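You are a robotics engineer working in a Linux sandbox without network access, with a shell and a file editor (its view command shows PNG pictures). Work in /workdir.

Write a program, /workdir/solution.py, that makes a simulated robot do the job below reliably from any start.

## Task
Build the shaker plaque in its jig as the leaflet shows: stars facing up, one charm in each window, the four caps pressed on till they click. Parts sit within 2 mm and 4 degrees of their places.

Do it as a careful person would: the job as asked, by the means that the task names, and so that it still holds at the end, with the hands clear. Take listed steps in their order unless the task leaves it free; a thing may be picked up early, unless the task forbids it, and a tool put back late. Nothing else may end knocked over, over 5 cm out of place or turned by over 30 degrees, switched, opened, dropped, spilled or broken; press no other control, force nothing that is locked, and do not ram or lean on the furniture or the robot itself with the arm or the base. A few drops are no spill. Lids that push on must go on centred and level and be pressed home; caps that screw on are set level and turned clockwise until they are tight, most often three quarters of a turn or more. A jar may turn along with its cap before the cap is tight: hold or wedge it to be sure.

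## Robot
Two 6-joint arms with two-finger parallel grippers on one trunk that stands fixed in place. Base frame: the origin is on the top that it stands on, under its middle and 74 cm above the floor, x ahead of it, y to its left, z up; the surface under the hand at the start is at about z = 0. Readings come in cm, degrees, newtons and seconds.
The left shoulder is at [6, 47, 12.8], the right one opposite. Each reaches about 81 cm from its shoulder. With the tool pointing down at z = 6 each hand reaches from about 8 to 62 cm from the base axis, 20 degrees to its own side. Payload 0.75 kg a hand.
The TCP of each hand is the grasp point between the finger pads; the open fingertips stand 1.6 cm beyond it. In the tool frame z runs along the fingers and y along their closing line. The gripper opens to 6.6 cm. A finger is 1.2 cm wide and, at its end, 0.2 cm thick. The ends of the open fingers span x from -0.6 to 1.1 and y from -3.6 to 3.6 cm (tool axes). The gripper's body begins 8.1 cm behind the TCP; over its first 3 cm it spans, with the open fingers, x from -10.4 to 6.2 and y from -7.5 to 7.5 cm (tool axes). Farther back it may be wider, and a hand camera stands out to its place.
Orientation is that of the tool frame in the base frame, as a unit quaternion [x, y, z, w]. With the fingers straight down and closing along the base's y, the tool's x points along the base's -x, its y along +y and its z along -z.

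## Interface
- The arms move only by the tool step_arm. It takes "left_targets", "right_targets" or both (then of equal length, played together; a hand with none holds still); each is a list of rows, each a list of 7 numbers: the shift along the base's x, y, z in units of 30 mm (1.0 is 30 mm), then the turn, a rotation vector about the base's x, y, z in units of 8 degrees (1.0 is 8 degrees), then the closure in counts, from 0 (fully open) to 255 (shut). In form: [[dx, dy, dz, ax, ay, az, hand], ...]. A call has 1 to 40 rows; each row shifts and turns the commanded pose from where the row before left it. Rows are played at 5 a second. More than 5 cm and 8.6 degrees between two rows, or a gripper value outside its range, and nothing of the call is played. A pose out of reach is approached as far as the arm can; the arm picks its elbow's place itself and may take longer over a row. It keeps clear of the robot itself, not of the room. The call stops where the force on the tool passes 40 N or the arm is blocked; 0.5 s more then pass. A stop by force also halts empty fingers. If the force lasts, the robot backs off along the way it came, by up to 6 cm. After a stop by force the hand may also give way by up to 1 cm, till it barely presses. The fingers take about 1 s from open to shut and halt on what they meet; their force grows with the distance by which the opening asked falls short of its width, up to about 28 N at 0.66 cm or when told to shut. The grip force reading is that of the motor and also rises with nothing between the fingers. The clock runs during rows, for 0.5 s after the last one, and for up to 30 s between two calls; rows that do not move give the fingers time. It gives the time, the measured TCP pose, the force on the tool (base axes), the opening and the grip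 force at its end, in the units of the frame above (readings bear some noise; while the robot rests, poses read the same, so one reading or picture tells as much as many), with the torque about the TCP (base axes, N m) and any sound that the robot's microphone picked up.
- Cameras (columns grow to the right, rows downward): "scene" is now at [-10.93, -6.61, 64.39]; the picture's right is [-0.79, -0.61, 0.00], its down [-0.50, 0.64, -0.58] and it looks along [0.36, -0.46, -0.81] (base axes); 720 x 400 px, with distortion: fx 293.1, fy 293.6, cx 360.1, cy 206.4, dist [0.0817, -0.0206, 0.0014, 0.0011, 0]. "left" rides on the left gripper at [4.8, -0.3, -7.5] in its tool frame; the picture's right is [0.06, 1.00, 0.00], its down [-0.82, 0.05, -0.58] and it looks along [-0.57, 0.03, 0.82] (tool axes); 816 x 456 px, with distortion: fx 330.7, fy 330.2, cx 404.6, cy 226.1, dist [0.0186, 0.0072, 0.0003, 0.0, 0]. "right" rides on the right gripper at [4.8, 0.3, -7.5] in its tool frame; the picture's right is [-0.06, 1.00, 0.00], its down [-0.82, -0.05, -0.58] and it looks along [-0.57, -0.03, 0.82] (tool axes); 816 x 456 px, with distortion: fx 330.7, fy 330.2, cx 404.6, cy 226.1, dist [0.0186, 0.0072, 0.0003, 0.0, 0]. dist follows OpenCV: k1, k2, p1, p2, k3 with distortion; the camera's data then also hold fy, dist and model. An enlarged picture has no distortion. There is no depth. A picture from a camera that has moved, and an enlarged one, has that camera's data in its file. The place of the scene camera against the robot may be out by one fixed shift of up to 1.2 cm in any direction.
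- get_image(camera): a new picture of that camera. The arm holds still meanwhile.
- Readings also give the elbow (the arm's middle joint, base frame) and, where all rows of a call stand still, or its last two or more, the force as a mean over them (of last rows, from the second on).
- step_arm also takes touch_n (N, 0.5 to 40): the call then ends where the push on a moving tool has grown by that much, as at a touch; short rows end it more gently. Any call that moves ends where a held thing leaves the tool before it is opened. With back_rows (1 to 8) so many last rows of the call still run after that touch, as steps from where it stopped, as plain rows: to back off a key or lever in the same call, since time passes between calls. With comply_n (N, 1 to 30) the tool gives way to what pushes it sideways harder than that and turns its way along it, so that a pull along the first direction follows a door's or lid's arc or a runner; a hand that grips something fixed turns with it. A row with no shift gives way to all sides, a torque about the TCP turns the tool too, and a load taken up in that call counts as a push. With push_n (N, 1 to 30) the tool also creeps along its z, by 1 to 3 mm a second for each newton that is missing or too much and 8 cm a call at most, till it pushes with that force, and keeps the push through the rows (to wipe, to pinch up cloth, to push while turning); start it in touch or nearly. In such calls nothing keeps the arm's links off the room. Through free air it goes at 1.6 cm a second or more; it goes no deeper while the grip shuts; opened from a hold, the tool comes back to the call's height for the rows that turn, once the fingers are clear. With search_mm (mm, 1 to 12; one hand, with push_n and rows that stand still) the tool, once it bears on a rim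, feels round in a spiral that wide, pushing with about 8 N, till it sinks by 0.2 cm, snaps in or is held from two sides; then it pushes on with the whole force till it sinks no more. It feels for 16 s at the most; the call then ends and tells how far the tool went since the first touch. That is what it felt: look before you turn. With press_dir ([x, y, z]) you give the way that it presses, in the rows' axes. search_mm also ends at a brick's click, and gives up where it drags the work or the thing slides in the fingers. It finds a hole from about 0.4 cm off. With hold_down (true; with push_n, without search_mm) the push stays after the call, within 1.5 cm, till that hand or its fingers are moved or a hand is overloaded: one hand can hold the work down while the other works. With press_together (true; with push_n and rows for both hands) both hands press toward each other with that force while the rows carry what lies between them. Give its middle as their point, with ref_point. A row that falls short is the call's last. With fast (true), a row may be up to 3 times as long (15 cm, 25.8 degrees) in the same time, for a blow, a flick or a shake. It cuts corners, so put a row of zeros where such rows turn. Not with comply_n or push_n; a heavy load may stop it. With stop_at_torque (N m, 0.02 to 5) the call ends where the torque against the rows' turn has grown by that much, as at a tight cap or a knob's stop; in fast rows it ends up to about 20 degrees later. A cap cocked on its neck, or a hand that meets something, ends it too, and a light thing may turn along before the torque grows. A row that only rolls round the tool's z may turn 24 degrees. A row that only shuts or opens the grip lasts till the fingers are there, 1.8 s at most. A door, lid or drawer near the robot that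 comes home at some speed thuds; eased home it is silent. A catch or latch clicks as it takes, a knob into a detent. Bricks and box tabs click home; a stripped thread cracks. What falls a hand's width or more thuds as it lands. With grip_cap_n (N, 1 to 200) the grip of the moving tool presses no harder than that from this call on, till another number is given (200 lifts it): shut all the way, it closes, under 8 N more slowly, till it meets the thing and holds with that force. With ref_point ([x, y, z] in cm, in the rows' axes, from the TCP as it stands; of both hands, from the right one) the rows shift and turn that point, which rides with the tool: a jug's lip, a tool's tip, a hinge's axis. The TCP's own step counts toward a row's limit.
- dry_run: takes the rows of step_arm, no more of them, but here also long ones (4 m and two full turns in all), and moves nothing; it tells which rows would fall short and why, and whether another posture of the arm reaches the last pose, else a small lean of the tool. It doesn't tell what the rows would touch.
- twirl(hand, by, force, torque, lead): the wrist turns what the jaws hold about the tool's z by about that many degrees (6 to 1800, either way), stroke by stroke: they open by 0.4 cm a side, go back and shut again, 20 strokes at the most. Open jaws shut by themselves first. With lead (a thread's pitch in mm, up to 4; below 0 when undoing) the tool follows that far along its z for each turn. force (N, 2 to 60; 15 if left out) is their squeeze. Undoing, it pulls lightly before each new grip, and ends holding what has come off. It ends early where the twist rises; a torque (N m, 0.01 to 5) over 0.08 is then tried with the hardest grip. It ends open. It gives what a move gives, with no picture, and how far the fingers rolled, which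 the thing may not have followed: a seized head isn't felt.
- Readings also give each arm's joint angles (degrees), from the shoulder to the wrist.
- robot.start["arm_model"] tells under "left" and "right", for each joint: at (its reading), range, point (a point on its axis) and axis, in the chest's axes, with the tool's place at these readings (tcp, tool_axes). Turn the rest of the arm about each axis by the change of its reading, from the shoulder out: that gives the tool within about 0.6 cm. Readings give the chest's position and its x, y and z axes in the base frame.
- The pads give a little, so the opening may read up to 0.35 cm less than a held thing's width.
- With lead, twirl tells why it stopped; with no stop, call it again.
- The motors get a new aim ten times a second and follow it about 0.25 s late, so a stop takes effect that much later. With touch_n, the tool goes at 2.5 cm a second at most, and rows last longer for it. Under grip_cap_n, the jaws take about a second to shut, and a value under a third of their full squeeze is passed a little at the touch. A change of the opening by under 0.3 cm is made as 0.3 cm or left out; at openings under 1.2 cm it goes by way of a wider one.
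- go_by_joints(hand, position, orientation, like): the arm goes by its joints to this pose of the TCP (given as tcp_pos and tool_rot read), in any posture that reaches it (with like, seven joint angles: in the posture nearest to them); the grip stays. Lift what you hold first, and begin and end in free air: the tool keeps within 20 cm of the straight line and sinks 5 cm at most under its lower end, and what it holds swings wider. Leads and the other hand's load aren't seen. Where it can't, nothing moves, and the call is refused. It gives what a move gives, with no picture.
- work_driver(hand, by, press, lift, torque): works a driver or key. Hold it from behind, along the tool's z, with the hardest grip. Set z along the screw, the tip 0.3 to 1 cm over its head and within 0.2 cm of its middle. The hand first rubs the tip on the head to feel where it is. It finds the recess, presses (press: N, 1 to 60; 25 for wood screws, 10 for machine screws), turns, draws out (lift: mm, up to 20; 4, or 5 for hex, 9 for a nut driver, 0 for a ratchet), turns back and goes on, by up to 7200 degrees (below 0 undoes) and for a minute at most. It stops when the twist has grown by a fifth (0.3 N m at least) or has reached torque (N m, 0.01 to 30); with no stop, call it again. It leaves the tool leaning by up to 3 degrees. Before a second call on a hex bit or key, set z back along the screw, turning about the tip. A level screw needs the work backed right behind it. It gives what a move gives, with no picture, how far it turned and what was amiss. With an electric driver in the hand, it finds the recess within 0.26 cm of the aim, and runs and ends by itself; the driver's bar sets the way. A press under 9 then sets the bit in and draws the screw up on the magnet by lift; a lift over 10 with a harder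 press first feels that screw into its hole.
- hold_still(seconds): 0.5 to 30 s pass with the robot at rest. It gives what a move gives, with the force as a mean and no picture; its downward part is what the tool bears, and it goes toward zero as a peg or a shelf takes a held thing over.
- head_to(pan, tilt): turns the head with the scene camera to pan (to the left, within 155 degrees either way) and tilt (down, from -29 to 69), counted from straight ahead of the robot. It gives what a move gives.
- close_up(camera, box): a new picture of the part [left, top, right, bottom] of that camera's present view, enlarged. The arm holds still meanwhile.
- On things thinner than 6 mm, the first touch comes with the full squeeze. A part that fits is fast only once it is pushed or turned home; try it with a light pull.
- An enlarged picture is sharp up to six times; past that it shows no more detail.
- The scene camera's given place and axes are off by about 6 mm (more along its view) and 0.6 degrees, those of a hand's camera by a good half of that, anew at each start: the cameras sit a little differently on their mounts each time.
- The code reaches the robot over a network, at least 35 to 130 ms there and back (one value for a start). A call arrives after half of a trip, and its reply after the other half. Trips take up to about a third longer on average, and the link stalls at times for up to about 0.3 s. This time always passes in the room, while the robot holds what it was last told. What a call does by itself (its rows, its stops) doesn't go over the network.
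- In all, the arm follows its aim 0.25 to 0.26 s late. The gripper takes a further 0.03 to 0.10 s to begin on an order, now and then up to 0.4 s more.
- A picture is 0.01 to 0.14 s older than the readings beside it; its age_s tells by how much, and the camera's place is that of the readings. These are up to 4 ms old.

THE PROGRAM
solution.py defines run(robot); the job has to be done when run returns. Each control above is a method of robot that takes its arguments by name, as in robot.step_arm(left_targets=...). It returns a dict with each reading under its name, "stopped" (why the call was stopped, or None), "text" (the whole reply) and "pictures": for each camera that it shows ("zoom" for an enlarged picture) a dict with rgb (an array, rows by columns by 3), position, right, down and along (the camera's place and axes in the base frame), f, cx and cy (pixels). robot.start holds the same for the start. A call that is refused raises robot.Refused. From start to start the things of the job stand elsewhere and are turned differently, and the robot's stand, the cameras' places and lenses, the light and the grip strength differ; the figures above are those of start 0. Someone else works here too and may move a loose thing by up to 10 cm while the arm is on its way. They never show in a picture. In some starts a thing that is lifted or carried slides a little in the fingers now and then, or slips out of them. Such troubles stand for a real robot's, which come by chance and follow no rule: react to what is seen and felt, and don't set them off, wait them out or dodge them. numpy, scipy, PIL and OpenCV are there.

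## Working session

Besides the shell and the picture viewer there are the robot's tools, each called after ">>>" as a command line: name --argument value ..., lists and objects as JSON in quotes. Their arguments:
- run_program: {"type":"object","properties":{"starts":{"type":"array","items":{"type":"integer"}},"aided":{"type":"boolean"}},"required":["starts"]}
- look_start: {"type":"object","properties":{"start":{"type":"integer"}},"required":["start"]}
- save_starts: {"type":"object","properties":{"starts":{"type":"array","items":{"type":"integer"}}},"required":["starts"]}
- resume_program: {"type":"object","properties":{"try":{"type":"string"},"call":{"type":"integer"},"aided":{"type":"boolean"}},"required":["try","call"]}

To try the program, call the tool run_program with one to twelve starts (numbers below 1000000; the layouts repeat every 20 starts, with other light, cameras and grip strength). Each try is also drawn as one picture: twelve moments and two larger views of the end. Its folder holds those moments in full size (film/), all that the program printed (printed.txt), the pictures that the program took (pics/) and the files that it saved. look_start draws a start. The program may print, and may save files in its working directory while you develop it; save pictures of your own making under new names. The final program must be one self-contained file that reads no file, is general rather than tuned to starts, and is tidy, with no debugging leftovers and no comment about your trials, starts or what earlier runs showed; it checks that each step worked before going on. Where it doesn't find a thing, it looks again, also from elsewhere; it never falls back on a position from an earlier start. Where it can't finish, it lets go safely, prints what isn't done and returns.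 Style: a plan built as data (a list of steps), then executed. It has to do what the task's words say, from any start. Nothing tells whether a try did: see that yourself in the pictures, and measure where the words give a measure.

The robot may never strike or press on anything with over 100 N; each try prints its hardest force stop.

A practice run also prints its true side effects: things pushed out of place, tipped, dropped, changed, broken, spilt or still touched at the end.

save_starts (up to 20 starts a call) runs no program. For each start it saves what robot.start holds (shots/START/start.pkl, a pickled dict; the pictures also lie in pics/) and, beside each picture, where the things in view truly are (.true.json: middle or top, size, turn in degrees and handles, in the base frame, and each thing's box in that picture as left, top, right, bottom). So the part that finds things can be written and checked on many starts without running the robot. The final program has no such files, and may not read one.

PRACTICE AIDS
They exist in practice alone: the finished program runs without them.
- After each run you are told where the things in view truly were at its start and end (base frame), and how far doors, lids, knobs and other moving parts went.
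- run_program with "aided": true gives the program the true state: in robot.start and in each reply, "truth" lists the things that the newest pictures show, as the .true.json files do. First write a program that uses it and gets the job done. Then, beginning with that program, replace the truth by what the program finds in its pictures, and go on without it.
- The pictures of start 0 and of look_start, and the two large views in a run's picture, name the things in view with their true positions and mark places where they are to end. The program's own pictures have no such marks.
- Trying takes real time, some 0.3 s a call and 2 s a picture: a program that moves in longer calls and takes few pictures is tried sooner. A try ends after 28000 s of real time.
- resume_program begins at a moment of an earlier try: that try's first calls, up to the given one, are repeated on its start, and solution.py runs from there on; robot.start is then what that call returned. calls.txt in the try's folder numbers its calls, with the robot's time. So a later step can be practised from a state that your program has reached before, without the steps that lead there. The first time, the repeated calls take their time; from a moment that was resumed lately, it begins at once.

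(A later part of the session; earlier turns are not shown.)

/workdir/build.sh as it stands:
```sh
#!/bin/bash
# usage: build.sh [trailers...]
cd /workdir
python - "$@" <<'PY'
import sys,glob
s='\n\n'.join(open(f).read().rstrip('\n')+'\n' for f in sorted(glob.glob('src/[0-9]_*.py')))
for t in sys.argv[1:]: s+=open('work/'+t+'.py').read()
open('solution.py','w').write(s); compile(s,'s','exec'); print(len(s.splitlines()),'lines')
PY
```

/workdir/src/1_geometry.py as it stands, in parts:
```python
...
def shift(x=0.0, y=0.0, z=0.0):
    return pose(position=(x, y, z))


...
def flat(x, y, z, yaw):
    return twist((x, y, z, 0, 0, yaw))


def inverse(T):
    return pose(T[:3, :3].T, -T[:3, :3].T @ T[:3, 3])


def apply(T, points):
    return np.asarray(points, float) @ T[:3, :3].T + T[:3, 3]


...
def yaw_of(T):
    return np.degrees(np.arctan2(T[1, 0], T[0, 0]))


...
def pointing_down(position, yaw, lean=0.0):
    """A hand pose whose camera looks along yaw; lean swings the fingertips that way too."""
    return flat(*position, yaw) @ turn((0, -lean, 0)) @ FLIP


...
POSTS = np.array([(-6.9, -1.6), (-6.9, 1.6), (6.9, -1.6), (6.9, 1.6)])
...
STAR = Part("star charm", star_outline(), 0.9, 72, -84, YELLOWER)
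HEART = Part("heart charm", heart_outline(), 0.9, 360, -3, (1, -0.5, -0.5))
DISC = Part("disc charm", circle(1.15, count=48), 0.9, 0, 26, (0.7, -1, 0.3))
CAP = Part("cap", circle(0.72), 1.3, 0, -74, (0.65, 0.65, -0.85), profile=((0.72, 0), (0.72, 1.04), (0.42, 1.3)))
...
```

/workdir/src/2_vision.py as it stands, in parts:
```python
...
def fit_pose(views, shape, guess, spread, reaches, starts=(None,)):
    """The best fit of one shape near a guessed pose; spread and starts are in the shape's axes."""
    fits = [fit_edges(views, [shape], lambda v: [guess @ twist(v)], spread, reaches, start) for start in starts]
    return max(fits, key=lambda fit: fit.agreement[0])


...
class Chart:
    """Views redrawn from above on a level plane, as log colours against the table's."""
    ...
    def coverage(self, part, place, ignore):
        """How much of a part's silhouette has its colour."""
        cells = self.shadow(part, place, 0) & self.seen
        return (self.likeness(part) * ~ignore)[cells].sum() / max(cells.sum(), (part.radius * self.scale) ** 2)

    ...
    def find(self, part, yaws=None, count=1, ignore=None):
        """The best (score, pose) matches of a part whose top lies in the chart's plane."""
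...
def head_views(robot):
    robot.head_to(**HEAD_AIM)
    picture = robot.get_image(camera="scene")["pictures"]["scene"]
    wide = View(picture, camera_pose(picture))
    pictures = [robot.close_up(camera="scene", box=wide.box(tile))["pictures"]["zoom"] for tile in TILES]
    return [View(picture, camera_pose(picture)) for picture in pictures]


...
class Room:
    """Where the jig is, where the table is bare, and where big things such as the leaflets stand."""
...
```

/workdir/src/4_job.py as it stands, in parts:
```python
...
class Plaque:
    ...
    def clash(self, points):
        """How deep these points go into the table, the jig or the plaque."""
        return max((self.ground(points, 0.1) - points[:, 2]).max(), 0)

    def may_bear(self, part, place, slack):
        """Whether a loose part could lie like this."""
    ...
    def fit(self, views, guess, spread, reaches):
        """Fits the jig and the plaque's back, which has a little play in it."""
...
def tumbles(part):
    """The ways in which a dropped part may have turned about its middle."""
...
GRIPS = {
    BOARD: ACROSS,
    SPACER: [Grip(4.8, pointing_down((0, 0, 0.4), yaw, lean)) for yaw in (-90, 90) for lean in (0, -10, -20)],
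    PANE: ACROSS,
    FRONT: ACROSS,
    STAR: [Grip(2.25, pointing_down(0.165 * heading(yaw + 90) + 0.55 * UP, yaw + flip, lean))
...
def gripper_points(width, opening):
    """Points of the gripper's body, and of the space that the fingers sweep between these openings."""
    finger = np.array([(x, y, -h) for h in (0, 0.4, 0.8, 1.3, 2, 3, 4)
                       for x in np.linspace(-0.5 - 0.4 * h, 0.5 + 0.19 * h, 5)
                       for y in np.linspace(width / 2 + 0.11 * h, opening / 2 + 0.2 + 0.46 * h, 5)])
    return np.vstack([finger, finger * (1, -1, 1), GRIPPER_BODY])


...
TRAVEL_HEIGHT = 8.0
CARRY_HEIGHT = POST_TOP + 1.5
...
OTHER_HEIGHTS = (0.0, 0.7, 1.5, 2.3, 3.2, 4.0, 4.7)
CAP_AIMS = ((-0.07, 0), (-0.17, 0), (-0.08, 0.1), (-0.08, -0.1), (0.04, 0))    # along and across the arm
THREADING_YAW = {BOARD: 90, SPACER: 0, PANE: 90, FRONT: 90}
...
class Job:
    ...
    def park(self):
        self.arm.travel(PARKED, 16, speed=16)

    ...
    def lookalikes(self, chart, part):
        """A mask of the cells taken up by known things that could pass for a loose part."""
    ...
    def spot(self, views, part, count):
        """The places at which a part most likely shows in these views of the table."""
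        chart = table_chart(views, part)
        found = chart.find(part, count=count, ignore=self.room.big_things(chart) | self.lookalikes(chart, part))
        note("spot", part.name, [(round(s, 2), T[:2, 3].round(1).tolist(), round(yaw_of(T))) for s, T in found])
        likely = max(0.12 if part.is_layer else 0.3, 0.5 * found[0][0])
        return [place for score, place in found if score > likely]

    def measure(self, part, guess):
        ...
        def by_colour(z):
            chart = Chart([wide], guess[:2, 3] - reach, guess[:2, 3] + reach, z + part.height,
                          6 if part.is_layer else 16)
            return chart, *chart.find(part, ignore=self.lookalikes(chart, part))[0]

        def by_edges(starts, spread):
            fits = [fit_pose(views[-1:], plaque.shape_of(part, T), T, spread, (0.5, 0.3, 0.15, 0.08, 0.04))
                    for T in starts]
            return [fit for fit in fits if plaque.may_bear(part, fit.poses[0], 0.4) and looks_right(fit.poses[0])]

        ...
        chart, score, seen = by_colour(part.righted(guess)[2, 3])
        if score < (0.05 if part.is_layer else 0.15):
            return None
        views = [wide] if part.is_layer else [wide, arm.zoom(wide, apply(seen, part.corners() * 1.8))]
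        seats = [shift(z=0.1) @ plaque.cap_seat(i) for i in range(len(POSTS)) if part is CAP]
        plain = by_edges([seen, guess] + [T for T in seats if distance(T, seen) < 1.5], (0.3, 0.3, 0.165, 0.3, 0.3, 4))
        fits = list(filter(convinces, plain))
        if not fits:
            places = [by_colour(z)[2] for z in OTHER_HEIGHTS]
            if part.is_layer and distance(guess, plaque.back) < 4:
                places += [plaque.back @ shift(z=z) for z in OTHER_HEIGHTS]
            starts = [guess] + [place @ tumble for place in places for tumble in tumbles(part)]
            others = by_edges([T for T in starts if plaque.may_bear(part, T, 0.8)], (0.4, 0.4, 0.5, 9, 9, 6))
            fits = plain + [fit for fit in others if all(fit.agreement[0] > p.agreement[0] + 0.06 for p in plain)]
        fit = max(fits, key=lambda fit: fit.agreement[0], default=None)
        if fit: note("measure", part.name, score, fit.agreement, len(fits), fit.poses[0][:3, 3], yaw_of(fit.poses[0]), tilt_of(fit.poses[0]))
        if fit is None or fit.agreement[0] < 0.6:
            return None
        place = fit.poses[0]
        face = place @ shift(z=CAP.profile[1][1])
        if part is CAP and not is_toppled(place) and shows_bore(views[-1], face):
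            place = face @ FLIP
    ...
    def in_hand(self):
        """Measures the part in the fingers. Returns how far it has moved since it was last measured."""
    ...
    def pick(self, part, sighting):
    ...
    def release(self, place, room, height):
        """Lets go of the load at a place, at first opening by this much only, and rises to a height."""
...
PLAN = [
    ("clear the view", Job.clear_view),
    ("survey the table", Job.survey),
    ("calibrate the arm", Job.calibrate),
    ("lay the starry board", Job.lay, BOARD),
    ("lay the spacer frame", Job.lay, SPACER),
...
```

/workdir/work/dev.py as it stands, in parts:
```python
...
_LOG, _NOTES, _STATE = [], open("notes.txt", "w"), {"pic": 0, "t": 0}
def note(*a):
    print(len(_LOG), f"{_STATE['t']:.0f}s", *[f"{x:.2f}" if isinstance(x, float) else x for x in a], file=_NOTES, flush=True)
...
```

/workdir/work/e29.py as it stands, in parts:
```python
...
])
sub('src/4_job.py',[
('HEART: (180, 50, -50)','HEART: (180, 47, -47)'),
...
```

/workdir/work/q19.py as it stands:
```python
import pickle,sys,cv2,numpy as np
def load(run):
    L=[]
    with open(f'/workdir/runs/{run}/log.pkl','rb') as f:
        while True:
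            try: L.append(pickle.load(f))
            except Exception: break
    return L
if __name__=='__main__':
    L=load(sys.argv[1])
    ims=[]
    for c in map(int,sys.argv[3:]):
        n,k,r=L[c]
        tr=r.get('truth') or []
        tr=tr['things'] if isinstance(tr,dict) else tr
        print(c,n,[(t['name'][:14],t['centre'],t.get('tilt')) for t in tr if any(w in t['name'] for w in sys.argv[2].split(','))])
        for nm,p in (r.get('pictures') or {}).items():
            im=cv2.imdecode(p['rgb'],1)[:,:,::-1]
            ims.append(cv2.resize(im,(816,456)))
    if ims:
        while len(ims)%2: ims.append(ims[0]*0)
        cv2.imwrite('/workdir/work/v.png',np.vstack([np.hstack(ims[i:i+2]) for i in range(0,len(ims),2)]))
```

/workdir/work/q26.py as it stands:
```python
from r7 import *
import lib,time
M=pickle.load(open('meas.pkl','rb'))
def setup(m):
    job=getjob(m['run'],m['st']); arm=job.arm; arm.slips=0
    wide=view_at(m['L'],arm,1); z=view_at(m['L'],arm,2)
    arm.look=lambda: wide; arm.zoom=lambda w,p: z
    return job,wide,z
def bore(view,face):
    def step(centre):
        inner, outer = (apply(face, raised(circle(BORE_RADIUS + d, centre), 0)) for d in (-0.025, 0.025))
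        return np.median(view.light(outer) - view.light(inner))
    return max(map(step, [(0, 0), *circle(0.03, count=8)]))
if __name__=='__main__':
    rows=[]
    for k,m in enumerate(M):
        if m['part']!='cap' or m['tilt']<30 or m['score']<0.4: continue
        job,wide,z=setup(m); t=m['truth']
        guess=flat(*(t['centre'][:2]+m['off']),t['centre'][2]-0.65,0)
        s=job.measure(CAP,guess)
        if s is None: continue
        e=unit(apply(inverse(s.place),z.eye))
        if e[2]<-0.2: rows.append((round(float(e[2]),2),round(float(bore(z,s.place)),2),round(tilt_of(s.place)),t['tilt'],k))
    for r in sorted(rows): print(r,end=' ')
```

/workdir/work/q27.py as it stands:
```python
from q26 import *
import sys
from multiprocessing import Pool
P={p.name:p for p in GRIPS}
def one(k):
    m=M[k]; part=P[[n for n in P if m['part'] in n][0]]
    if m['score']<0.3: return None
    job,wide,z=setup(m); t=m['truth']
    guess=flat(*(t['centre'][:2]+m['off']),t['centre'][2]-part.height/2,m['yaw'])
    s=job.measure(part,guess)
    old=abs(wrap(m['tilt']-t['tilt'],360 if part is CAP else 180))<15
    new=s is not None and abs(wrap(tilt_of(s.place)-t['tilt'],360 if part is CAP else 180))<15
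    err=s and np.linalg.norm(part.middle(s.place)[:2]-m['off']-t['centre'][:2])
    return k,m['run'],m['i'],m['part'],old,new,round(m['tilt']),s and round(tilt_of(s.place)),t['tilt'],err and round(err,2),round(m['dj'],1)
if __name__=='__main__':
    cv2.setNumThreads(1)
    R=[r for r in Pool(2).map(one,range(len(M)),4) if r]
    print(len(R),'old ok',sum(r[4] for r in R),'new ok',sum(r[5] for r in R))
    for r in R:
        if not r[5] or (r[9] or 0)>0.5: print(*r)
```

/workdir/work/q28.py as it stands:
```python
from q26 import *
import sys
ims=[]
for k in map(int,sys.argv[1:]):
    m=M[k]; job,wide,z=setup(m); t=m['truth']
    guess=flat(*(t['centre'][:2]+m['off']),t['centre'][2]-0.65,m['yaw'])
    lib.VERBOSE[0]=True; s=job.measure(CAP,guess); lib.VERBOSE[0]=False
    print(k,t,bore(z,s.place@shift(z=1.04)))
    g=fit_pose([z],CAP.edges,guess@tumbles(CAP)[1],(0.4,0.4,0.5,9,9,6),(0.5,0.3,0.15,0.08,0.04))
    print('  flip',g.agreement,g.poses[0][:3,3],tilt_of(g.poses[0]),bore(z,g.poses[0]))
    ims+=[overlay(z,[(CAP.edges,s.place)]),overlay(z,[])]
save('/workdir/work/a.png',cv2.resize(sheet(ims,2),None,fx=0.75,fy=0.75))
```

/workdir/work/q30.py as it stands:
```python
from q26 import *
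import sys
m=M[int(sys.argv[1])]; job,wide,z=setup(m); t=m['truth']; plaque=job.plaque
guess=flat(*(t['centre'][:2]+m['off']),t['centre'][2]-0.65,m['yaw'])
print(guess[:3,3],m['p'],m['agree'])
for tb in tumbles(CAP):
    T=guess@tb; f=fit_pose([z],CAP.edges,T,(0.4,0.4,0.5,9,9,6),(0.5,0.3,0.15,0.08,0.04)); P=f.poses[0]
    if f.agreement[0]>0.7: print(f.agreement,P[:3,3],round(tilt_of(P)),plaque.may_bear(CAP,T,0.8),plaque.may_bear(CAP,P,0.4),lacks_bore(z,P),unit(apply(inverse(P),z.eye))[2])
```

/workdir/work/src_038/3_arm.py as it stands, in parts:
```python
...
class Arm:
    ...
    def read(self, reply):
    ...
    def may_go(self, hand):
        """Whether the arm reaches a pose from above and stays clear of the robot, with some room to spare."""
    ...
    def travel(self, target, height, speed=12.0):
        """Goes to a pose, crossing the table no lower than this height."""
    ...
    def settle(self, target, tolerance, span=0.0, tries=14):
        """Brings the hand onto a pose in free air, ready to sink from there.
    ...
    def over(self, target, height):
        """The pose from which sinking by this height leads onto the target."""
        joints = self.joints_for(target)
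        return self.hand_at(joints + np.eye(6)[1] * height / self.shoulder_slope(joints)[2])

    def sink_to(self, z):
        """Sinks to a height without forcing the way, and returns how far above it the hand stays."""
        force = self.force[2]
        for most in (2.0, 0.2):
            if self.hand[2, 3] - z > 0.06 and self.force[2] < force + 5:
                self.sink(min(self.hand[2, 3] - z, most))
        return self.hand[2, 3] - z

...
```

```bash
cd /workdir/work && cat >> q30.py <<'E'
for z_ in OTHER_HEIGHTS:
    chart=Chart([wide],guess[:2,3]-3.7,guess[:2,3]+3.7,z_+1.3,16); sc,T=chart.find(CAP,ignore=job.lookalikes(chart,CAP))[0]; print(z_,round(sc,2),T[:3,3],[round(float(fit_pose([z],CAP.edges,T@tb,(0.4,0.4,0.5,9,9,6),(0.5,0.3,0.15,0.08,0.04)).agreement[0]),2) for tb in tumbles(CAP)[2:14] if plaque.may_bear(CAP,T@tb,0.8)])
chart=Chart([wide],guess[:2,3]-3.7,guess[:2,3]+3.7,3.65+1.3,16)
for tb in tumbles(CAP)[2:14]:
    f=fit_pose([z],CAP.edges,guess@tb,(0.4,0.4,0.5,9,9,6),(0.5,0.3,0.15,0.08,0.04))
    if f.agreement[0]>0.9: print('coverage',chart.coverage(CAP,f.poses[0],job.lookalikes(chart,CAP)))
E
python q30.py 38 | tail -9; cat resume.py | head -40
```

```text
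[0.7] [ 33.2  -21.07   4.74] 132 True True True -0.7816097396958147
0.0 0.7 [ 32.42 -19.85   0.  ] []
0.7 0.78 [ 32.54 -20.04   0.7 ] []
1.5 0.85 [ 32.61 -20.22   1.5 ] []
2.3 0.88 [ 32.73 -20.35   2.3 ] [0.6, 0.6, 0.59, 0.56, 0.67, 0.69, 0.58, 0.64, 0.68, 0.62, 0.69, 0.65]
3.2 0.86 [ 32.79 -20.54   3.2 ] [0.5, 0.63, 0.52, 0.43, 0.63, 0.67, 0.49, 0.69, 0.67, 0.6, 0.63, 0.56]
4.0 0.76 [ 32.92 -20.72   4.  ] [0.44, 0.83, 0.42, 0.45, 0.64, 0.68, 0.56, 0.7, 0.71, 0.51, 0.62, 0.56]
4.7 0.67 [ 32.98 -20.72   4.7 ] [0.46, 0.45, 0.36, 0.37, 0.52, 0.7, 0.65, 0.72, 0.66, 0.5, 0.52, 0.57]
coverage 0.7353358661829357

_RUN, _STEP, _END = open("/workdir/work/resume.txt").read().split()
PLAN[:] = PLAN[int(_STEP.split("_")[0]):int(_END)]
def Job(robot, _J=Job):
    globals()["Job"] = _J
    job = _load(_pickle.load(open(f"/workdir/runs/{_RUN}/state{_STEP}.pkl", "rb")), robot)
    vars(job).setdefault("failed_grips", []); vars(job).setdefault("homes", {}); vars(job.arm).setdefault("slips", 0)
    return job
```

```bash
cd /workdir && python - <<'E'
def sub(f,a,b,n=1):
    s=open(f).read(); assert s.count(a)==n,(f,a,s.count(a)); open(f,'w').write(s.replace(a,b))
J='src/4_job.py'
sub(J,'places = [by_colour(z)[2] for z in OTHER_HEIGHTS]','places = [seen] + [by_colour(z)[2] for z in OTHER_HEIGHTS]')
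E
cd work && python q28.py 38 | head -1; cd .. ; echo "039_start216 13_440 14" > work/resume.txt; ./build.sh dev resume; awk 'NR>=405 && NR<=416' runs/039_start216/calls.txt; python - <<'E'
import sys; sys.path.insert(0,'/workdir/work')
from q19 import load
L=load('039_start216'); print([(i,L[i][0],L[i][2].get('time_s')) for i in range(437,443)])
E
```

```text
0 measure cap 0.81 [0.73] 2 [ 32.87 -20.69   3.65] -0.47 0.02
1981 lines
405 670.5 s dry_run
406 672.0 s step_arm
407 672.1 s get_image
408 672.2 s close_up
409 672.3 s get_image
410 672.4 s close_up
411 676.0 s step_arm
412 679.4 s step_arm
413 682.7 s step_arm
414 686.1 s step_arm
415 689.5 s step_arm
416 692.8 s step_arm
[(437, 'step_arm', 725.1), (438, 'step_arm', 726.4), (439, 'step_arm', 728.2), (440, 'step_arm', 730.8), (441, 'dry_run', None), (442, 'step_arm', 734.3)]
```

```bash
cd /workdir && cp src/4_job.py /tmp/4_job.py && python - <<'E'
def sub(f,a,b,n=1):
    s=open(f).read(); assert s.count(a)==n,(f,a,s.count(a)); open(f,'w').write(s.replace(a,b))
J='src/4_job.py'
sub(J,'places = [seen] + [by_colour(z)[2] for z in OTHER_HEIGHTS]','places = [by_colour(z)[2] for z in OTHER_HEIGHTS]')
sub(J,'''            others = by_edges([T for T in starts if plaque.may_bear(part, T, 0.8)], (0.4, 0.4, 0.5, 9, 9, 6))
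''','''            others = by_edges([T for T in starts if plaque.may_bear(part, T, 0.8)], LOOSE_SPREAD)
            others.sort(key=lambda fit: -fit.agreement[0])
            others += by_edges([fit.poses[0] for fit in others[:12]], LOOSE_SPREAD)
''')
sub(J,'''CAP_AIMS = (''','''LOOSE_SPREAD = (0.4, 0.4, 0.5, 9, 9, 6)
CAP_AIMS = (''')
E
cd work; export OMP_NUM_THREADS=1 OPENBLAS_NUM_THREADS=1; time python q27.py | awk '$6=="False" || NR==1'
```

```text
189 old ok 144 new ok 181
12 019_start1004 378 cap False False 88 132 153 0.1 0.0
95 022_start1012 775 cap False False 90 90 118 0.09 6.0
96 022_start1012 779 cap False False 133 65 118 0.21 5.7
97 022_start1012 786 cap False False 175 79 118 0.08 5.6
98 022_start1012 790 cap False False 174 67 118 0.19 5.7
137 024_start1004 438 cap False False 155 94 0 1.21 0.0
142 024_start1009 326 cap False False 139 13 41 0.08 0.0
143 024_start1009 330 cap False False 139 143 41 0.09 0.0
real	2m19.325s
user	4m28.671s
sys	0m0.817s
```

```bash
cd /workdir && echo "039_start216 13_440 14" > work/resume.txt; ./build.sh dev resume; python - <<'E'
import sys; sys.path.insert(0,'/workdir/work')
E
grep -n "730.8" runs/039_start216/calls.txt
```

```text
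1984 lines
440:440 730.8 s step_arm
```

>>> resume_program --try "039_start216" --call 440 --aided true

```text
start 216: the program ran to its end; ended at 824 s after 52 calls; force stops 0; side effects: none; picture: runs/040_start216/film.png
truly, at the start (base frame, cm): starry backing board middle [38.9, -23.2, 1.6], turned -90.0 degrees; thick spacer frame middle [20.9, -43.7, 1.9], turned -90.0 degrees; clear pane middle [29.6, -44.1, 1.6], turned -93.0 degrees; teal front frame middle [38.9, -43.7, 1.6], turned -90.0 degrees; yellow star charm middle [6.6, -17.7, 0.5], turned 141.0 degrees; red heart charm middle [20.5, -13.1, 0.5], turned -84.0 degrees; pink disc charm middle [34.8, -0.6, 0.5], turned -67.0 degrees; brass press cap middle [35.6, -12.0, 0.7], turned -136.0 degrees; brass press cap middle [32.8, -32.1, 0.7], turned 71.0 degrees; brass press cap middle [6.7, -12.6, 0.7], turned 145.0 degrees; brass press cap middle [17.4, -18.4, 0.7], turned 66.0 degrees; yellow dotty washi roll middle [29.9, 7.3, 0.8], turned 164.0 degrees; red dotty washi roll middle [21.9, 7.3, 0.8], turned 90.0 degrees; thumb nut middle [38.9, 10.8, 0.7], turned 90.0 degrees; blue dotty washi roll middle [29.9, 15.3, 0.8], turned -85.0 degrees; pink dotty washi roll middle [21.9, 15.3, 0.8], turned -11.0 degrees
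truly, at the end (base frame, cm): starry backing board middle [27.8, -23.3, 2.2], turned -90.0 degrees; thick spacer frame middle [27.9, -23.2, 2.8], turned -90.0 degrees; clear pane middle [27.9, -23.2, 3.5], turned -90.0 degrees; teal front frame middle [27.9, -23.2, 3.8], turned -90.0 degrees; yellow star charm middle [27.8, -19.3, 2.8], turned 127.0 degrees; red heart charm middle [27.9, -23.2, 2.8], turned -90.0 degrees; pink disc charm middle [27.9, -27.3, 2.8], turned -67.0 degrees; brass press cap middle [29.4, -16.4, 4.7], turned -140.0 degrees; brass press cap middle [26.3, -30.2, 4.7], turned 72.0 degrees; brass press cap middle [6.7, -12.6, 0.7], turned 145.0 degrees; brass press cap middle [26.2, -16.4, 4.7], turned 65.0 degrees; plaque back middle [27.8, -23.3, 2.8], turned -90.0 degrees; washi stand leaflet middle [58.3, 29.8, 13.3], turned -90.0 degrees
The plaque is built.
```

```bash
cd /workdir && cat work/inject.py | head -30; cat > work/relocate.py <<'E'


# ---- stress test: first move small parts close to the jig and to each other
def _relocate(job):
    arm, jig = job.arm, job.plaque.jig
    rng = np.random.default_rng(int(abs(job.arm.errors[:6].sum()) * 1e6) % 100000)
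    taken = job.__dict__.setdefault("_taken", [])
    todo = job.__dict__.setdefault("_todo", [CAP, CAP, CAP, CAP, [STAR, HEART, DISC][rng.integers(3)]])
    while todo:
        part = todo.pop(0)
        job.leads[part] = [T for T in job.leads[part] if all(np.hypot(*(T[:2, 3] - p[:2])) > 2 for p in taken)]
        if not job.leads[part]: continue
        others = [T[:3, 3] for L in (STAR, HEART, DISC, CAP) for T in job.leads[L]] + taken
        job.pick(part, job.find(part))
        load = job.load
        for _ in range(300):
            side = rng.choice(4, p=(0.35, 0.35, 0.2, 0.1))
            g = rng.uniform(0.15, 1.0) if rng.random() < 0.6 else rng.uniform(1.0, 2.5)
            if part is not CAP: g += 0.5
            d = part.radius + g
            local = [(rng.uniform(-10.5, 10.5), 4 + d), (rng.uniform(-10.5, 10.5), -4 - d), (-10 - d, rng.uniform(-4.5, 4.5)), (10 + d, rng.uniform(-4.5, 4.5))][side]
            p = apply(jig, (*local, 0))
            if min(np.hypot(*(p[:2] - o[:2])) for o in others) < 3.8: continue
            if side == 3 and d + part.radius > 2.0: continue
            if abs(local[0]) < 9.5 and p[0] > jig[0, 3] and d + part.radius > 3.3: continue
            yaw = (0 if side < 2 else 90) + (rng.uniform(-20, 20) if part is not CAP else 0)
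            hands = [pointing_down(p, y, lean) for lean in (0,) for y in (yaw, yaw - 180)]
            hands = [flat(*p[:2], 0.03, yaw_of(T @ load.held)) @ inverse(load.held) for T in hands]
            hands = [T for T in hands if job.plaque.clash(apply(T, gripper_points(load.grip.width, load.grip.width + 0.8))) < 0.05 and arm.may_go(T)]
            if hands: break
        hand = hands[0]
        arm.travel(shift(z=3) @ hand, CARRY_HEIGHT + 1.5)
        job.in_hand()
        arm.settle(arm.over(hand, 1.8), 0.08); arm.sink_to(hand[2, 3])
        job.release(hand @ load.held, 0.6, TRAVEL_HEIGHT)
        taken.append(p); note("RELOCATED", part.name, local, g)
    job.park(); views = head_views(job.robot); job.room = Room(views); job.failed_grips.clear(); job.homes.clear()
    for part in GRIPS: job.leads[part] = job.spot(views, part, len(POSTS) if part is CAP else 1)
    tr = _STATE["truth"]; tr = tr["things"] if isinstance(tr, dict) else tr
    note("NOW", [(t["name"].split()[-2], t["centre"][:2], t["tilt"]) for t in tr if "charm" in t["name"] or "press cap" in t["name"]])
    print("relocated")
PLAN.insert(3, ("relocate", _relocate))
E
./build.sh dev relocate
```

```text
# drops the load on purpose, to practise the recoveries
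_INJ = {"left": None, "seen": {}}
_CFG = eval(open("/workdir/work/inject.txt").read())
_m = re.search(r"start(\d+)", _os.getcwd())
_START = int(_m.group(1)) if _m else -1
note("cwd", _os.getcwd(), _START)
_RNG = np.random.default_rng(_START + 1 + _CFG.get("seed", 0))
_play0, _pick0 = Arm.play, Job.pick
def _pick(self, part, sighting):
    key = (part.name, len(self.plaque.caps))
    n = _INJ["seen"][key] = _INJ["seen"].get(key, 0) + 1
    _INJ["job"], _INJ["left"] = self, None
    kind = "layer" if part.is_layer else "cap" if part is CAP else "charm"
    if _START >= _CFG["from"] or _START < 0:
        if n <= _CFG[kind][0]: _INJ["left"] = int(_RNG.integers(*_CFG[kind][1:]))
    return _pick0(self, part, sighting)
def _play(self, aims, closures=None):
    job = _INJ.get("job")
    if job and job.load and _INJ["left"] is not None:
        if _INJ["left"] < len(aims):
            k = max(_INJ["left"], 1); _INJ["left"] = None; c0 = self.closure
            c = 255 * max(1 - (self.opening + 0.55) / 6.6, 0)
            a = list(aims[:k + 2]); a += [a[-1]] * (k + 4 - len(a))
            _play0(self, a, [self.closure] * k + [c] * (len(a) - k))
            _play0(self, [self.aim] * 4, [c0] * 4); self.slips += 1
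            note("INJECTED", job.load.part.name, (self.hand @ job.load.held)[:3, 3], self.opening)
            raise Setback("injected slip")
        _INJ["left"] -= len(aims)
    return _play0(self, aims, closures)
2018 lines
```

>>> run_program --starts '[302,306,309,312,318,319]' --aided true

```text
start 302: the program ran to its end; ended at 1127 s after 653 calls; force stops 0; side effects: none; picture: runs/041_start302/film.png
truly, at the start (base frame, cm): starry backing board middle [38.9, -23.2, 1.6], turned -90.0 degrees; thick spacer frame middle [20.9, -43.7, 1.9], turned -90.0 degrees; clear pane middle [29.9, -43.7, 1.6], turned -90.0 degrees; teal front frame middle [38.9, -43.7, 1.6], turned -90.0 degrees; yellow star charm middle [10.7, -24.2, 0.5], turned 39.0 degrees; red heart charm middle [10.6, -7.3, 0.5], turned -79.0 degrees; pink disc charm middle [3.1, -17.3, 0.5], turned -138.0 degrees; brass press cap middle [11.8, -18.6, 0.7], turned 8.0 degrees; brass press cap middle [41.0, -0.3, 0.7], turned -76.0 degrees; brass press cap middle [35.1, -9.9, 0.7], turned -35.0 degrees; brass press cap middle [20.6, -22.0, 0.7], turned -6.0 degrees; keeper bar middle [38.9, 49.8, 0.5], turned -90.0 degrees; orange dotty washi roll middle [29.9, 44.3, 0.8], turned 127.0 degrees; teal dotty washi roll middle [29.9, 52.3, 0.8], turned -122.0 degrees; washi stand leaflet middle [58.3, 29.8, 13.3], turned -90.0 degrees; shaker plaque leaflet middle [54.9, -39.4, 13.3], turned -85.0 degrees
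truly, at the end (base frame, cm): starry backing board middle [27.9, -23.3, 2.2], turned -90.0 degrees; thick spacer frame middle [27.9, -23.2, 2.8], turned -90.0 degrees; clear pane middle [27.9, -23.3, 3.5], turned -90.0 degrees; teal front frame middle [27.9, -23.3, 3.8], turned -90.0 degrees; yellow star charm middle [27.7, -19.2, 2.8], turned 55.0 degrees; red heart charm middle [27.9, -23.2, 2.8], turned -90.0 degrees; pink disc charm middle [27.9, -27.2, 2.8], turned -138.0 degrees; brass press cap middle [29.4, -16.4, 4.7], turned -66.0 degrees; brass press cap middle [26.2, -16.4, 4.7], turned -120.0 degrees; brass press cap middle [26.3, -30.2, 4.7], turned -80.0 degrees; brass press cap middle [29.5, -30.2, 4.7], turned 21.0 degrees; keeper bar middle [38.9, 49.8, 0.5], turned -90.0 degrees; orange dotty washi roll middle [29.9, 44.3, 0.8], turned 127.0 degrees; teal dotty washi roll middle [29.9, 52.3, 0.8], turned -122.0 degrees; washi stand leaflet middle [58.3, 29.8, 13.3], turned -90.0 degrees; green dotty washi roll middle [21.9, 44.3, 0.8], turned -159.0 degrees
relocated
The plaque is built.

start 306: the program ran to its end; ended at 1086 s after 645 calls; force stops 0; side effects: none; picture: runs/041_start306/film.png
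truly, at the start (base frame, cm): starry backing board middle [38.0, -24.0, 1.6], turned -92.0 degrees; thick spacer frame middle [20.9, -43.7, 1.9], turned -90.0 degrees; clear pane middle [29.9, -44.0, 1.6], turned -86.0 degrees; teal front frame middle [39.4, -43.6, 1.6], turned -96.0 degrees; yellow star charm middle [30.7, -6.2, 0.5], turned 8.0 degrees; red heart charm middle [9.8, -5.6, 0.5], turned -93.0 degrees; pink disc charm middle [6.9, -19.9, 0.5], turned -177.0 degrees; brass press cap middle [36.9, -11.7, 0.7], turned 146.0 degrees; brass press cap middle [24.2, -2.4, 0.7], turned 5.0 degrees; brass press cap middle [16.1, 10.5, 0.7], turned -34.0 degrees; brass press cap middle [15.3, -23.8, 0.7], turned -18.0 degrees; keeper bar middle [38.9, 49.8, 0.5], turned -90.0 degrees; orange dotty washi roll middle [29.9, 44.3, 0.8], turned 127.0 degrees; teal dotty washi roll middle [29.9, 52.3, 0.8], turned -122.0 degrees; green dotty washi roll middle [21.9, 44.3, 0.8], turned -159.0 degrees; washi stand leaflet middle [58.3, 29.8, 13.3], turned -90.0 degrees
truly, at the end (base frame, cm): starry backing board middle [27.8, -23.3, 2.2], turned -90.0 degrees; thick spacer frame middle [27.9, -23.2, 2.8], turned -90.0 degrees; clear pane middle [27.9, -23.2, 3.5], turned -90.0 degrees; teal front frame middle [27.8, -23.2, 3.8], turned -90.0 degrees; yellow star charm middle [27.9, -19.4, 2.8], turned -52.0 degrees; red heart charm middle [28.3, -23.1, 2.8], turned -89.0 degrees; pink disc charm middle [28.2, -27.3, 2.8], turned -177.0 degrees; brass press cap middle [29.4, -16.4, 4.7], turned 96.0 degrees; brass press cap middle [26.3, -30.2, 4.7], turned -55.0 degrees; brass press cap middle [26.2, -16.4, 4.7], turned -107.0 degrees; brass press cap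 middle [29.5, -30.2, 4.7], turned -78.0 degrees; keeper bar middle [38.9, 49.8, 0.5], turned -90.0 degrees; orange dotty washi roll middle [29.9, 44.3, 0.8], turned 127.0 degrees; teal dotty washi roll middle [29.9, 52.3, 0.8], turned -122.0 degrees; green dotty washi roll middle [21.9, 44.3, 0.8], turned -159.0 degrees; washi stand leaflet middle [58.3, 29.8, 13.3], turned -90.0 degrees
relocated
Setback: the arm stopped: stopped in row 9 (right hand): the held thing left the tool; the commanded pose is now the measured one
The plaque is built.

start 309: the program ran to its end; ended at 975 s after 608 calls; force stops 0; side effects: none; picture: runs/041_start309/film.png
truly, at the start (base frame, cm): starry backing board middle [38.9, -23.2, 1.6], turned -90.0 degrees; thick spacer frame middle [20.9, -43.7, 1.9], turned -90.0 degrees; clear pane middle [30.7, -43.4, 1.6], turned -89.0 degrees; teal front frame middle [38.9, -43.7, 1.6], turned -90.0 degrees; yellow star charm middle [36.4, -8.0, 0.5], turned 60.0 degrees; red heart charm middle [24.5, 0.0, 0.5], turned -92.0 degrees; pink disc charm middle [32.8, -2.7, 0.5], turned 29.0 degrees; brass press cap middle [13.1, -8.1, 0.7], turned -56.0 degrees; brass press cap middle [17.5, -21.4, 0.7], turned -127.0 degrees; brass press cap middle [23.9, -9.7, 0.7], turned -64.0 degrees; brass press cap middle [31.9, -7.5, 0.7], turned -20.0 degrees; keeper bar middle [38.9, 49.8, 0.5], turned -90.0 degrees; orange dotty washi roll middle [29.9, 44.3, 0.8], turned 127.0 degrees; teal dotty washi roll middle [29.9, 52.3, 0.8], turned -122.0 degrees; green dotty washi roll middle [21.9, 44.3, 0.8], turned -159.0 degrees; washi stand leaflet middle [58.3, 29.8, 13.3], turned -90.0 degrees
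truly, at the end (base frame, cm): starry backing board middle [27.9, -23.3, 2.2], turned -90.0 degrees; thick spacer frame middle [27.9, -23.3, 2.8], turned -90.0 degrees; clear pane middle [27.9, -23.2, 3.5], turned -90.0 degrees; teal front frame middle [27.9, -23.3, 3.8], turned -90.0 degrees; yellow star charm middle [27.8, -19.2, 2.8], turned 54.0 degrees; red heart charm middle [27.9, -23.3, 2.8], turned -90.0 degrees; pink disc charm middle [27.8, -27.3, 2.8], turned -16.0 degrees; brass press cap middle [26.2, -16.4, 4.7], turned 48.0 degrees; brass press cap middle [29.4, -16.4, 4.7], turned 172.0 degrees; brass press cap middle [26.3, -30.2, 4.7], turned -37.0 degrees; brass press cap middle [29.5, -30.2, 4.7], turned -79.0 degrees; keeper bar middle [38.9, 49.8, 0.5], turned -90.0 degrees; orange dotty washi roll middle [29.9, 44.3, 0.8], turned 127.0 degrees; teal dotty washi roll middle [29.9, 52.3, 0.8], turned -122.0 degrees; green dotty washi roll middle [21.9, 44.3, 0.8], turned -159.0 degrees; washi stand leaflet middle [58.3, 29.8, 13.3], turned -90.0 degrees
relocated
The plaque is built.

start 312: the program ran to its end; ended at 1209 s after 697 calls; force stops 0; side effects: none; picture: runs/041_start312/film.png
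truly, at the start (base frame, cm): starry backing board middle [43.9, -23.2, 1.6], turned -90.0 degrees; thick spacer frame middle [25.9, -43.7, 1.9], turned -90.0 degrees; clear pane middle [35.0, -43.2, 1.6], turned -83.0 degrees; teal front frame middle [43.3, -43.5, 1.6], turned -85.0 degrees; yellow star charm middle [19.1, 3.5, 0.5], turned -112.0 degrees; red heart charm middle [34.1, -9.3, 0.5], turned -86.0 degrees; pink disc charm middle [25.3, -25.9, 0.5], turned 93.0 degrees; brass press cap middle [39.9, -7.2, 0.7], turned 122.0 degrees; brass press cap middle [46.5, -2.7, 0.7], turned 31.0 degrees; brass press cap middle [20.2, -7.1, 0.7], turned 30.0 degrees; brass press cap middle [41.1, -11.7, 0.7], turned 1.0 degrees; red dotty washi roll middle [26.9, 7.3, 0.8], turned 90.0 degrees; yellow dotty washi roll middle [34.9, 7.3, 0.8], turned 164.0 degrees; pink dotty washi roll middle [26.9, 15.3, 0.8], turned -11.0 degrees; blue dotty washi roll middle [34.9, 15.3, 0.8], turned -85.0 degrees; thumb nut middle [43.9, 10.8, 0.7], turned 90.0 degrees
truly, at the end (base frame, cm): starry backing board middle [32.9, -23.2, 2.2], turned -90.0 degrees; thick spacer frame middle [32.9, -23.3, 2.8], turned -90.0 degrees; clear pane middle [32.9, -23.2, 3.5], turned -90.0 degrees; teal front frame middle [32.9, -23.2, 3.8], turned -90.0 degrees; yellow star charm middle [33.0, -19.3, 2.8], turned -90.0 degrees; red heart charm middle [32.9, -23.2, 2.8], turned -90.0 degrees; pink disc charm middle [32.9, -27.3, 2.8], turned 93.0 degrees; brass press cap middle [31.2, -16.4, 4.7], turned 79.0 degrees; brass press cap middle [34.4, -16.4, 4.7], turned -103.0 degrees; brass press cap middle [31.3, -30.2, 4.7], turned -44.0 degrees; brass press cap middle [34.5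, -30.2, 4.7], turned -44.0 degrees; plaque back middle [32.8, -23.3, 2.8], turned -90.0 degrees; washi stand leaflet middle [63.3, 29.8, 13.3], turned -90.0 degrees; shaker plaque leaflet middle [60.1, -26.1, 13.3], turned -86.0 degrees; keeper bar middle [43.9, 49.8, 0.5], turned -90.0 degrees
relocated
Setback: something is in the way of the hand
Setback: row 1 steps farther than a row can; nothing moved
The plaque is built.

start 318: the program ran to its end; ended at 1037 s after 616 calls; force stops 0; side effects: none; picture: runs/041_start318/film.png
truly, at the start (base frame, cm): starry backing board middle [38.6, -23.4, 1.6], turned -84.0 degrees; thick spacer frame middle [20.9, -43.7, 1.9], turned -90.0 degrees; clear pane middle [30.2, -43.3, 1.6], turned -93.0 degrees; teal front frame middle [39.5, -43.8, 1.6], turned -94.0 degrees; yellow star charm middle [8.3, -18.6, 0.5], turned -58.0 degrees; red heart charm middle [25.4, -6.4, 0.5], turned -61.0 degrees; pink disc charm middle [35.4, 6.6, 0.5], turned 95.0 degrees; brass press cap middle [32.9, -9.1, 0.7], turned -105.0 degrees; brass press cap middle [11.5, -28.2, 0.7], turned 141.0 degrees; brass press cap middle [12.1, -11.9, 0.7], turned 32.0 degrees; brass press cap middle [44.4, -24.5, 0.7], turned -48.0 degrees; keeper bar middle [38.9, 49.8, 0.5], turned -90.0 degrees; orange dotty washi roll middle [29.9, 44.3, 0.8], turned 127.0 degrees; teal dotty washi roll middle [29.9, 52.3, 0.8], turned -122.0 degrees; green dotty washi roll middle [21.9, 44.3, 0.8], turned -159.0 degrees; washi stand leaflet middle [58.3, 29.8, 13.3], turned -90.0 degrees
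truly, at the end (base frame, cm): starry backing board middle [27.9, -23.2, 2.2], turned -90.0 degrees; thick spacer frame middle [27.9, -23.3, 2.8], turned -90.0 degrees; clear pane middle [27.9, -23.2, 3.5], turned -90.0 degrees; teal front frame middle [27.9, -23.3, 3.8], turned -90.0 degrees; yellow star charm middle [28.0, -19.3, 2.8], turned -90.0 degrees; red heart charm middle [27.9, -23.3, 2.8], turned -90.0 degrees; pink disc charm middle [27.9, -27.4, 2.8], turned 95.0 degrees; brass press cap middle [29.4, -16.4, 4.7], turned -78.0 degrees; brass press cap middle [29.5, -30.2, 4.7], turned 70.0 degrees; brass press cap middle [26.2, -16.4, 4.7], turned -45.0 degrees; brass press cap middle [26.3, -30.2, 4.7], turned -107.0 degrees; keeper bar middle [38.9, 49.8, 0.5], turned -90.0 degrees; orange dotty washi roll middle [29.9, 44.3, 0.8], turned 127.0 degrees; teal dotty washi roll middle [29.9, 52.3, 0.8], turned -122.0 degrees; green dotty washi roll middle [21.9, 44.3, 0.8], turned -159.0 degrees; washi stand leaflet middle [58.3, 29.8, 13.3], turned -90.0 degrees
relocated
The plaque is built.

start 319: the program ran to its end; ended at 1037 s after 622 calls; force stops 0; side effects: none; picture: runs/041_start319/film.png
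truly, at the start (base frame, cm): starry backing board middle [38.9, -23.2, 1.6], turned -90.0 degrees; thick spacer frame middle [20.9, -43.7, 1.9], turned -90.0 degrees; clear pane middle [29.9, -43.7, 1.6], turned -90.0 degrees; teal front frame middle [39.0, -44.5, 1.6], turned -90.0 degrees; yellow star charm middle [10.5, 1.1, 0.5], turned -145.0 degrees; red heart charm middle [15.5, -3.9, 0.5], turned -63.0 degrees; pink disc charm middle [25.1, -2.4, 0.5], turned 70.0 degrees; brass press cap middle [20.9, -7.2, 0.7], turned -151.0 degrees; brass press cap middle [17.4, -16.7, 0.7], turned 179.0 degrees; brass press cap middle [15.7, -9.8, 0.7], turned 146.0 degrees; brass press cap middle [43.9, -33.3, 0.7], turned 11.0 degrees; yellow dotty washi roll middle [29.9, 7.3, 0.8], turned 164.0 degrees; red dotty washi roll middle [21.9, 7.3, 0.8], turned 90.0 degrees; thumb nut middle [38.9, 10.8, 0.7], turned 90.0 degrees; blue dotty washi roll middle [29.9, 15.3, 0.8], turned -85.0 degrees; pink dotty washi roll middle [21.9, 15.3, 0.8], turned -11.0 degrees
truly, at the end (base frame, cm): starry backing board middle [27.9, -23.3, 2.2], turned -90.0 degrees; thick spacer frame middle [27.8, -23.3, 2.8], turned -90.0 degrees; clear pane middle [27.9, -23.3, 3.5], turned -90.0 degrees; teal front frame middle [27.9, -23.2, 3.8], turned -90.0 degrees; yellow star charm middle [27.9, -19.4, 2.8], turned -162.0 degrees; red heart charm middle [27.8, -23.3, 2.8], turned -90.0 degrees; pink disc charm middle [27.7, -27.3, 2.8], turned 29.0 degrees; brass press cap middle [26.2, -16.4, 4.7], turned 135.0 degrees; brass press cap middle [26.3, -30.2, 4.7], turned 104.0 degrees; brass press cap middle [29.4, -16.4, 4.7], turned 159.0 degrees; brass press cap middle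 [29.5, -30.2, 4.7], turned 146.0 degrees; shaker plaque leaflet middle [57.0, -36.1, 13.3], turned -92.0 degrees; washi stand leaflet middle [58.3, 29.8, 13.3], turned -90.0 degrees; plaque back middle [27.8, -23.3, 2.8], turned -90.0 degrees
relocated
Setback: the cap is not where it should be
The plaque is built.
```

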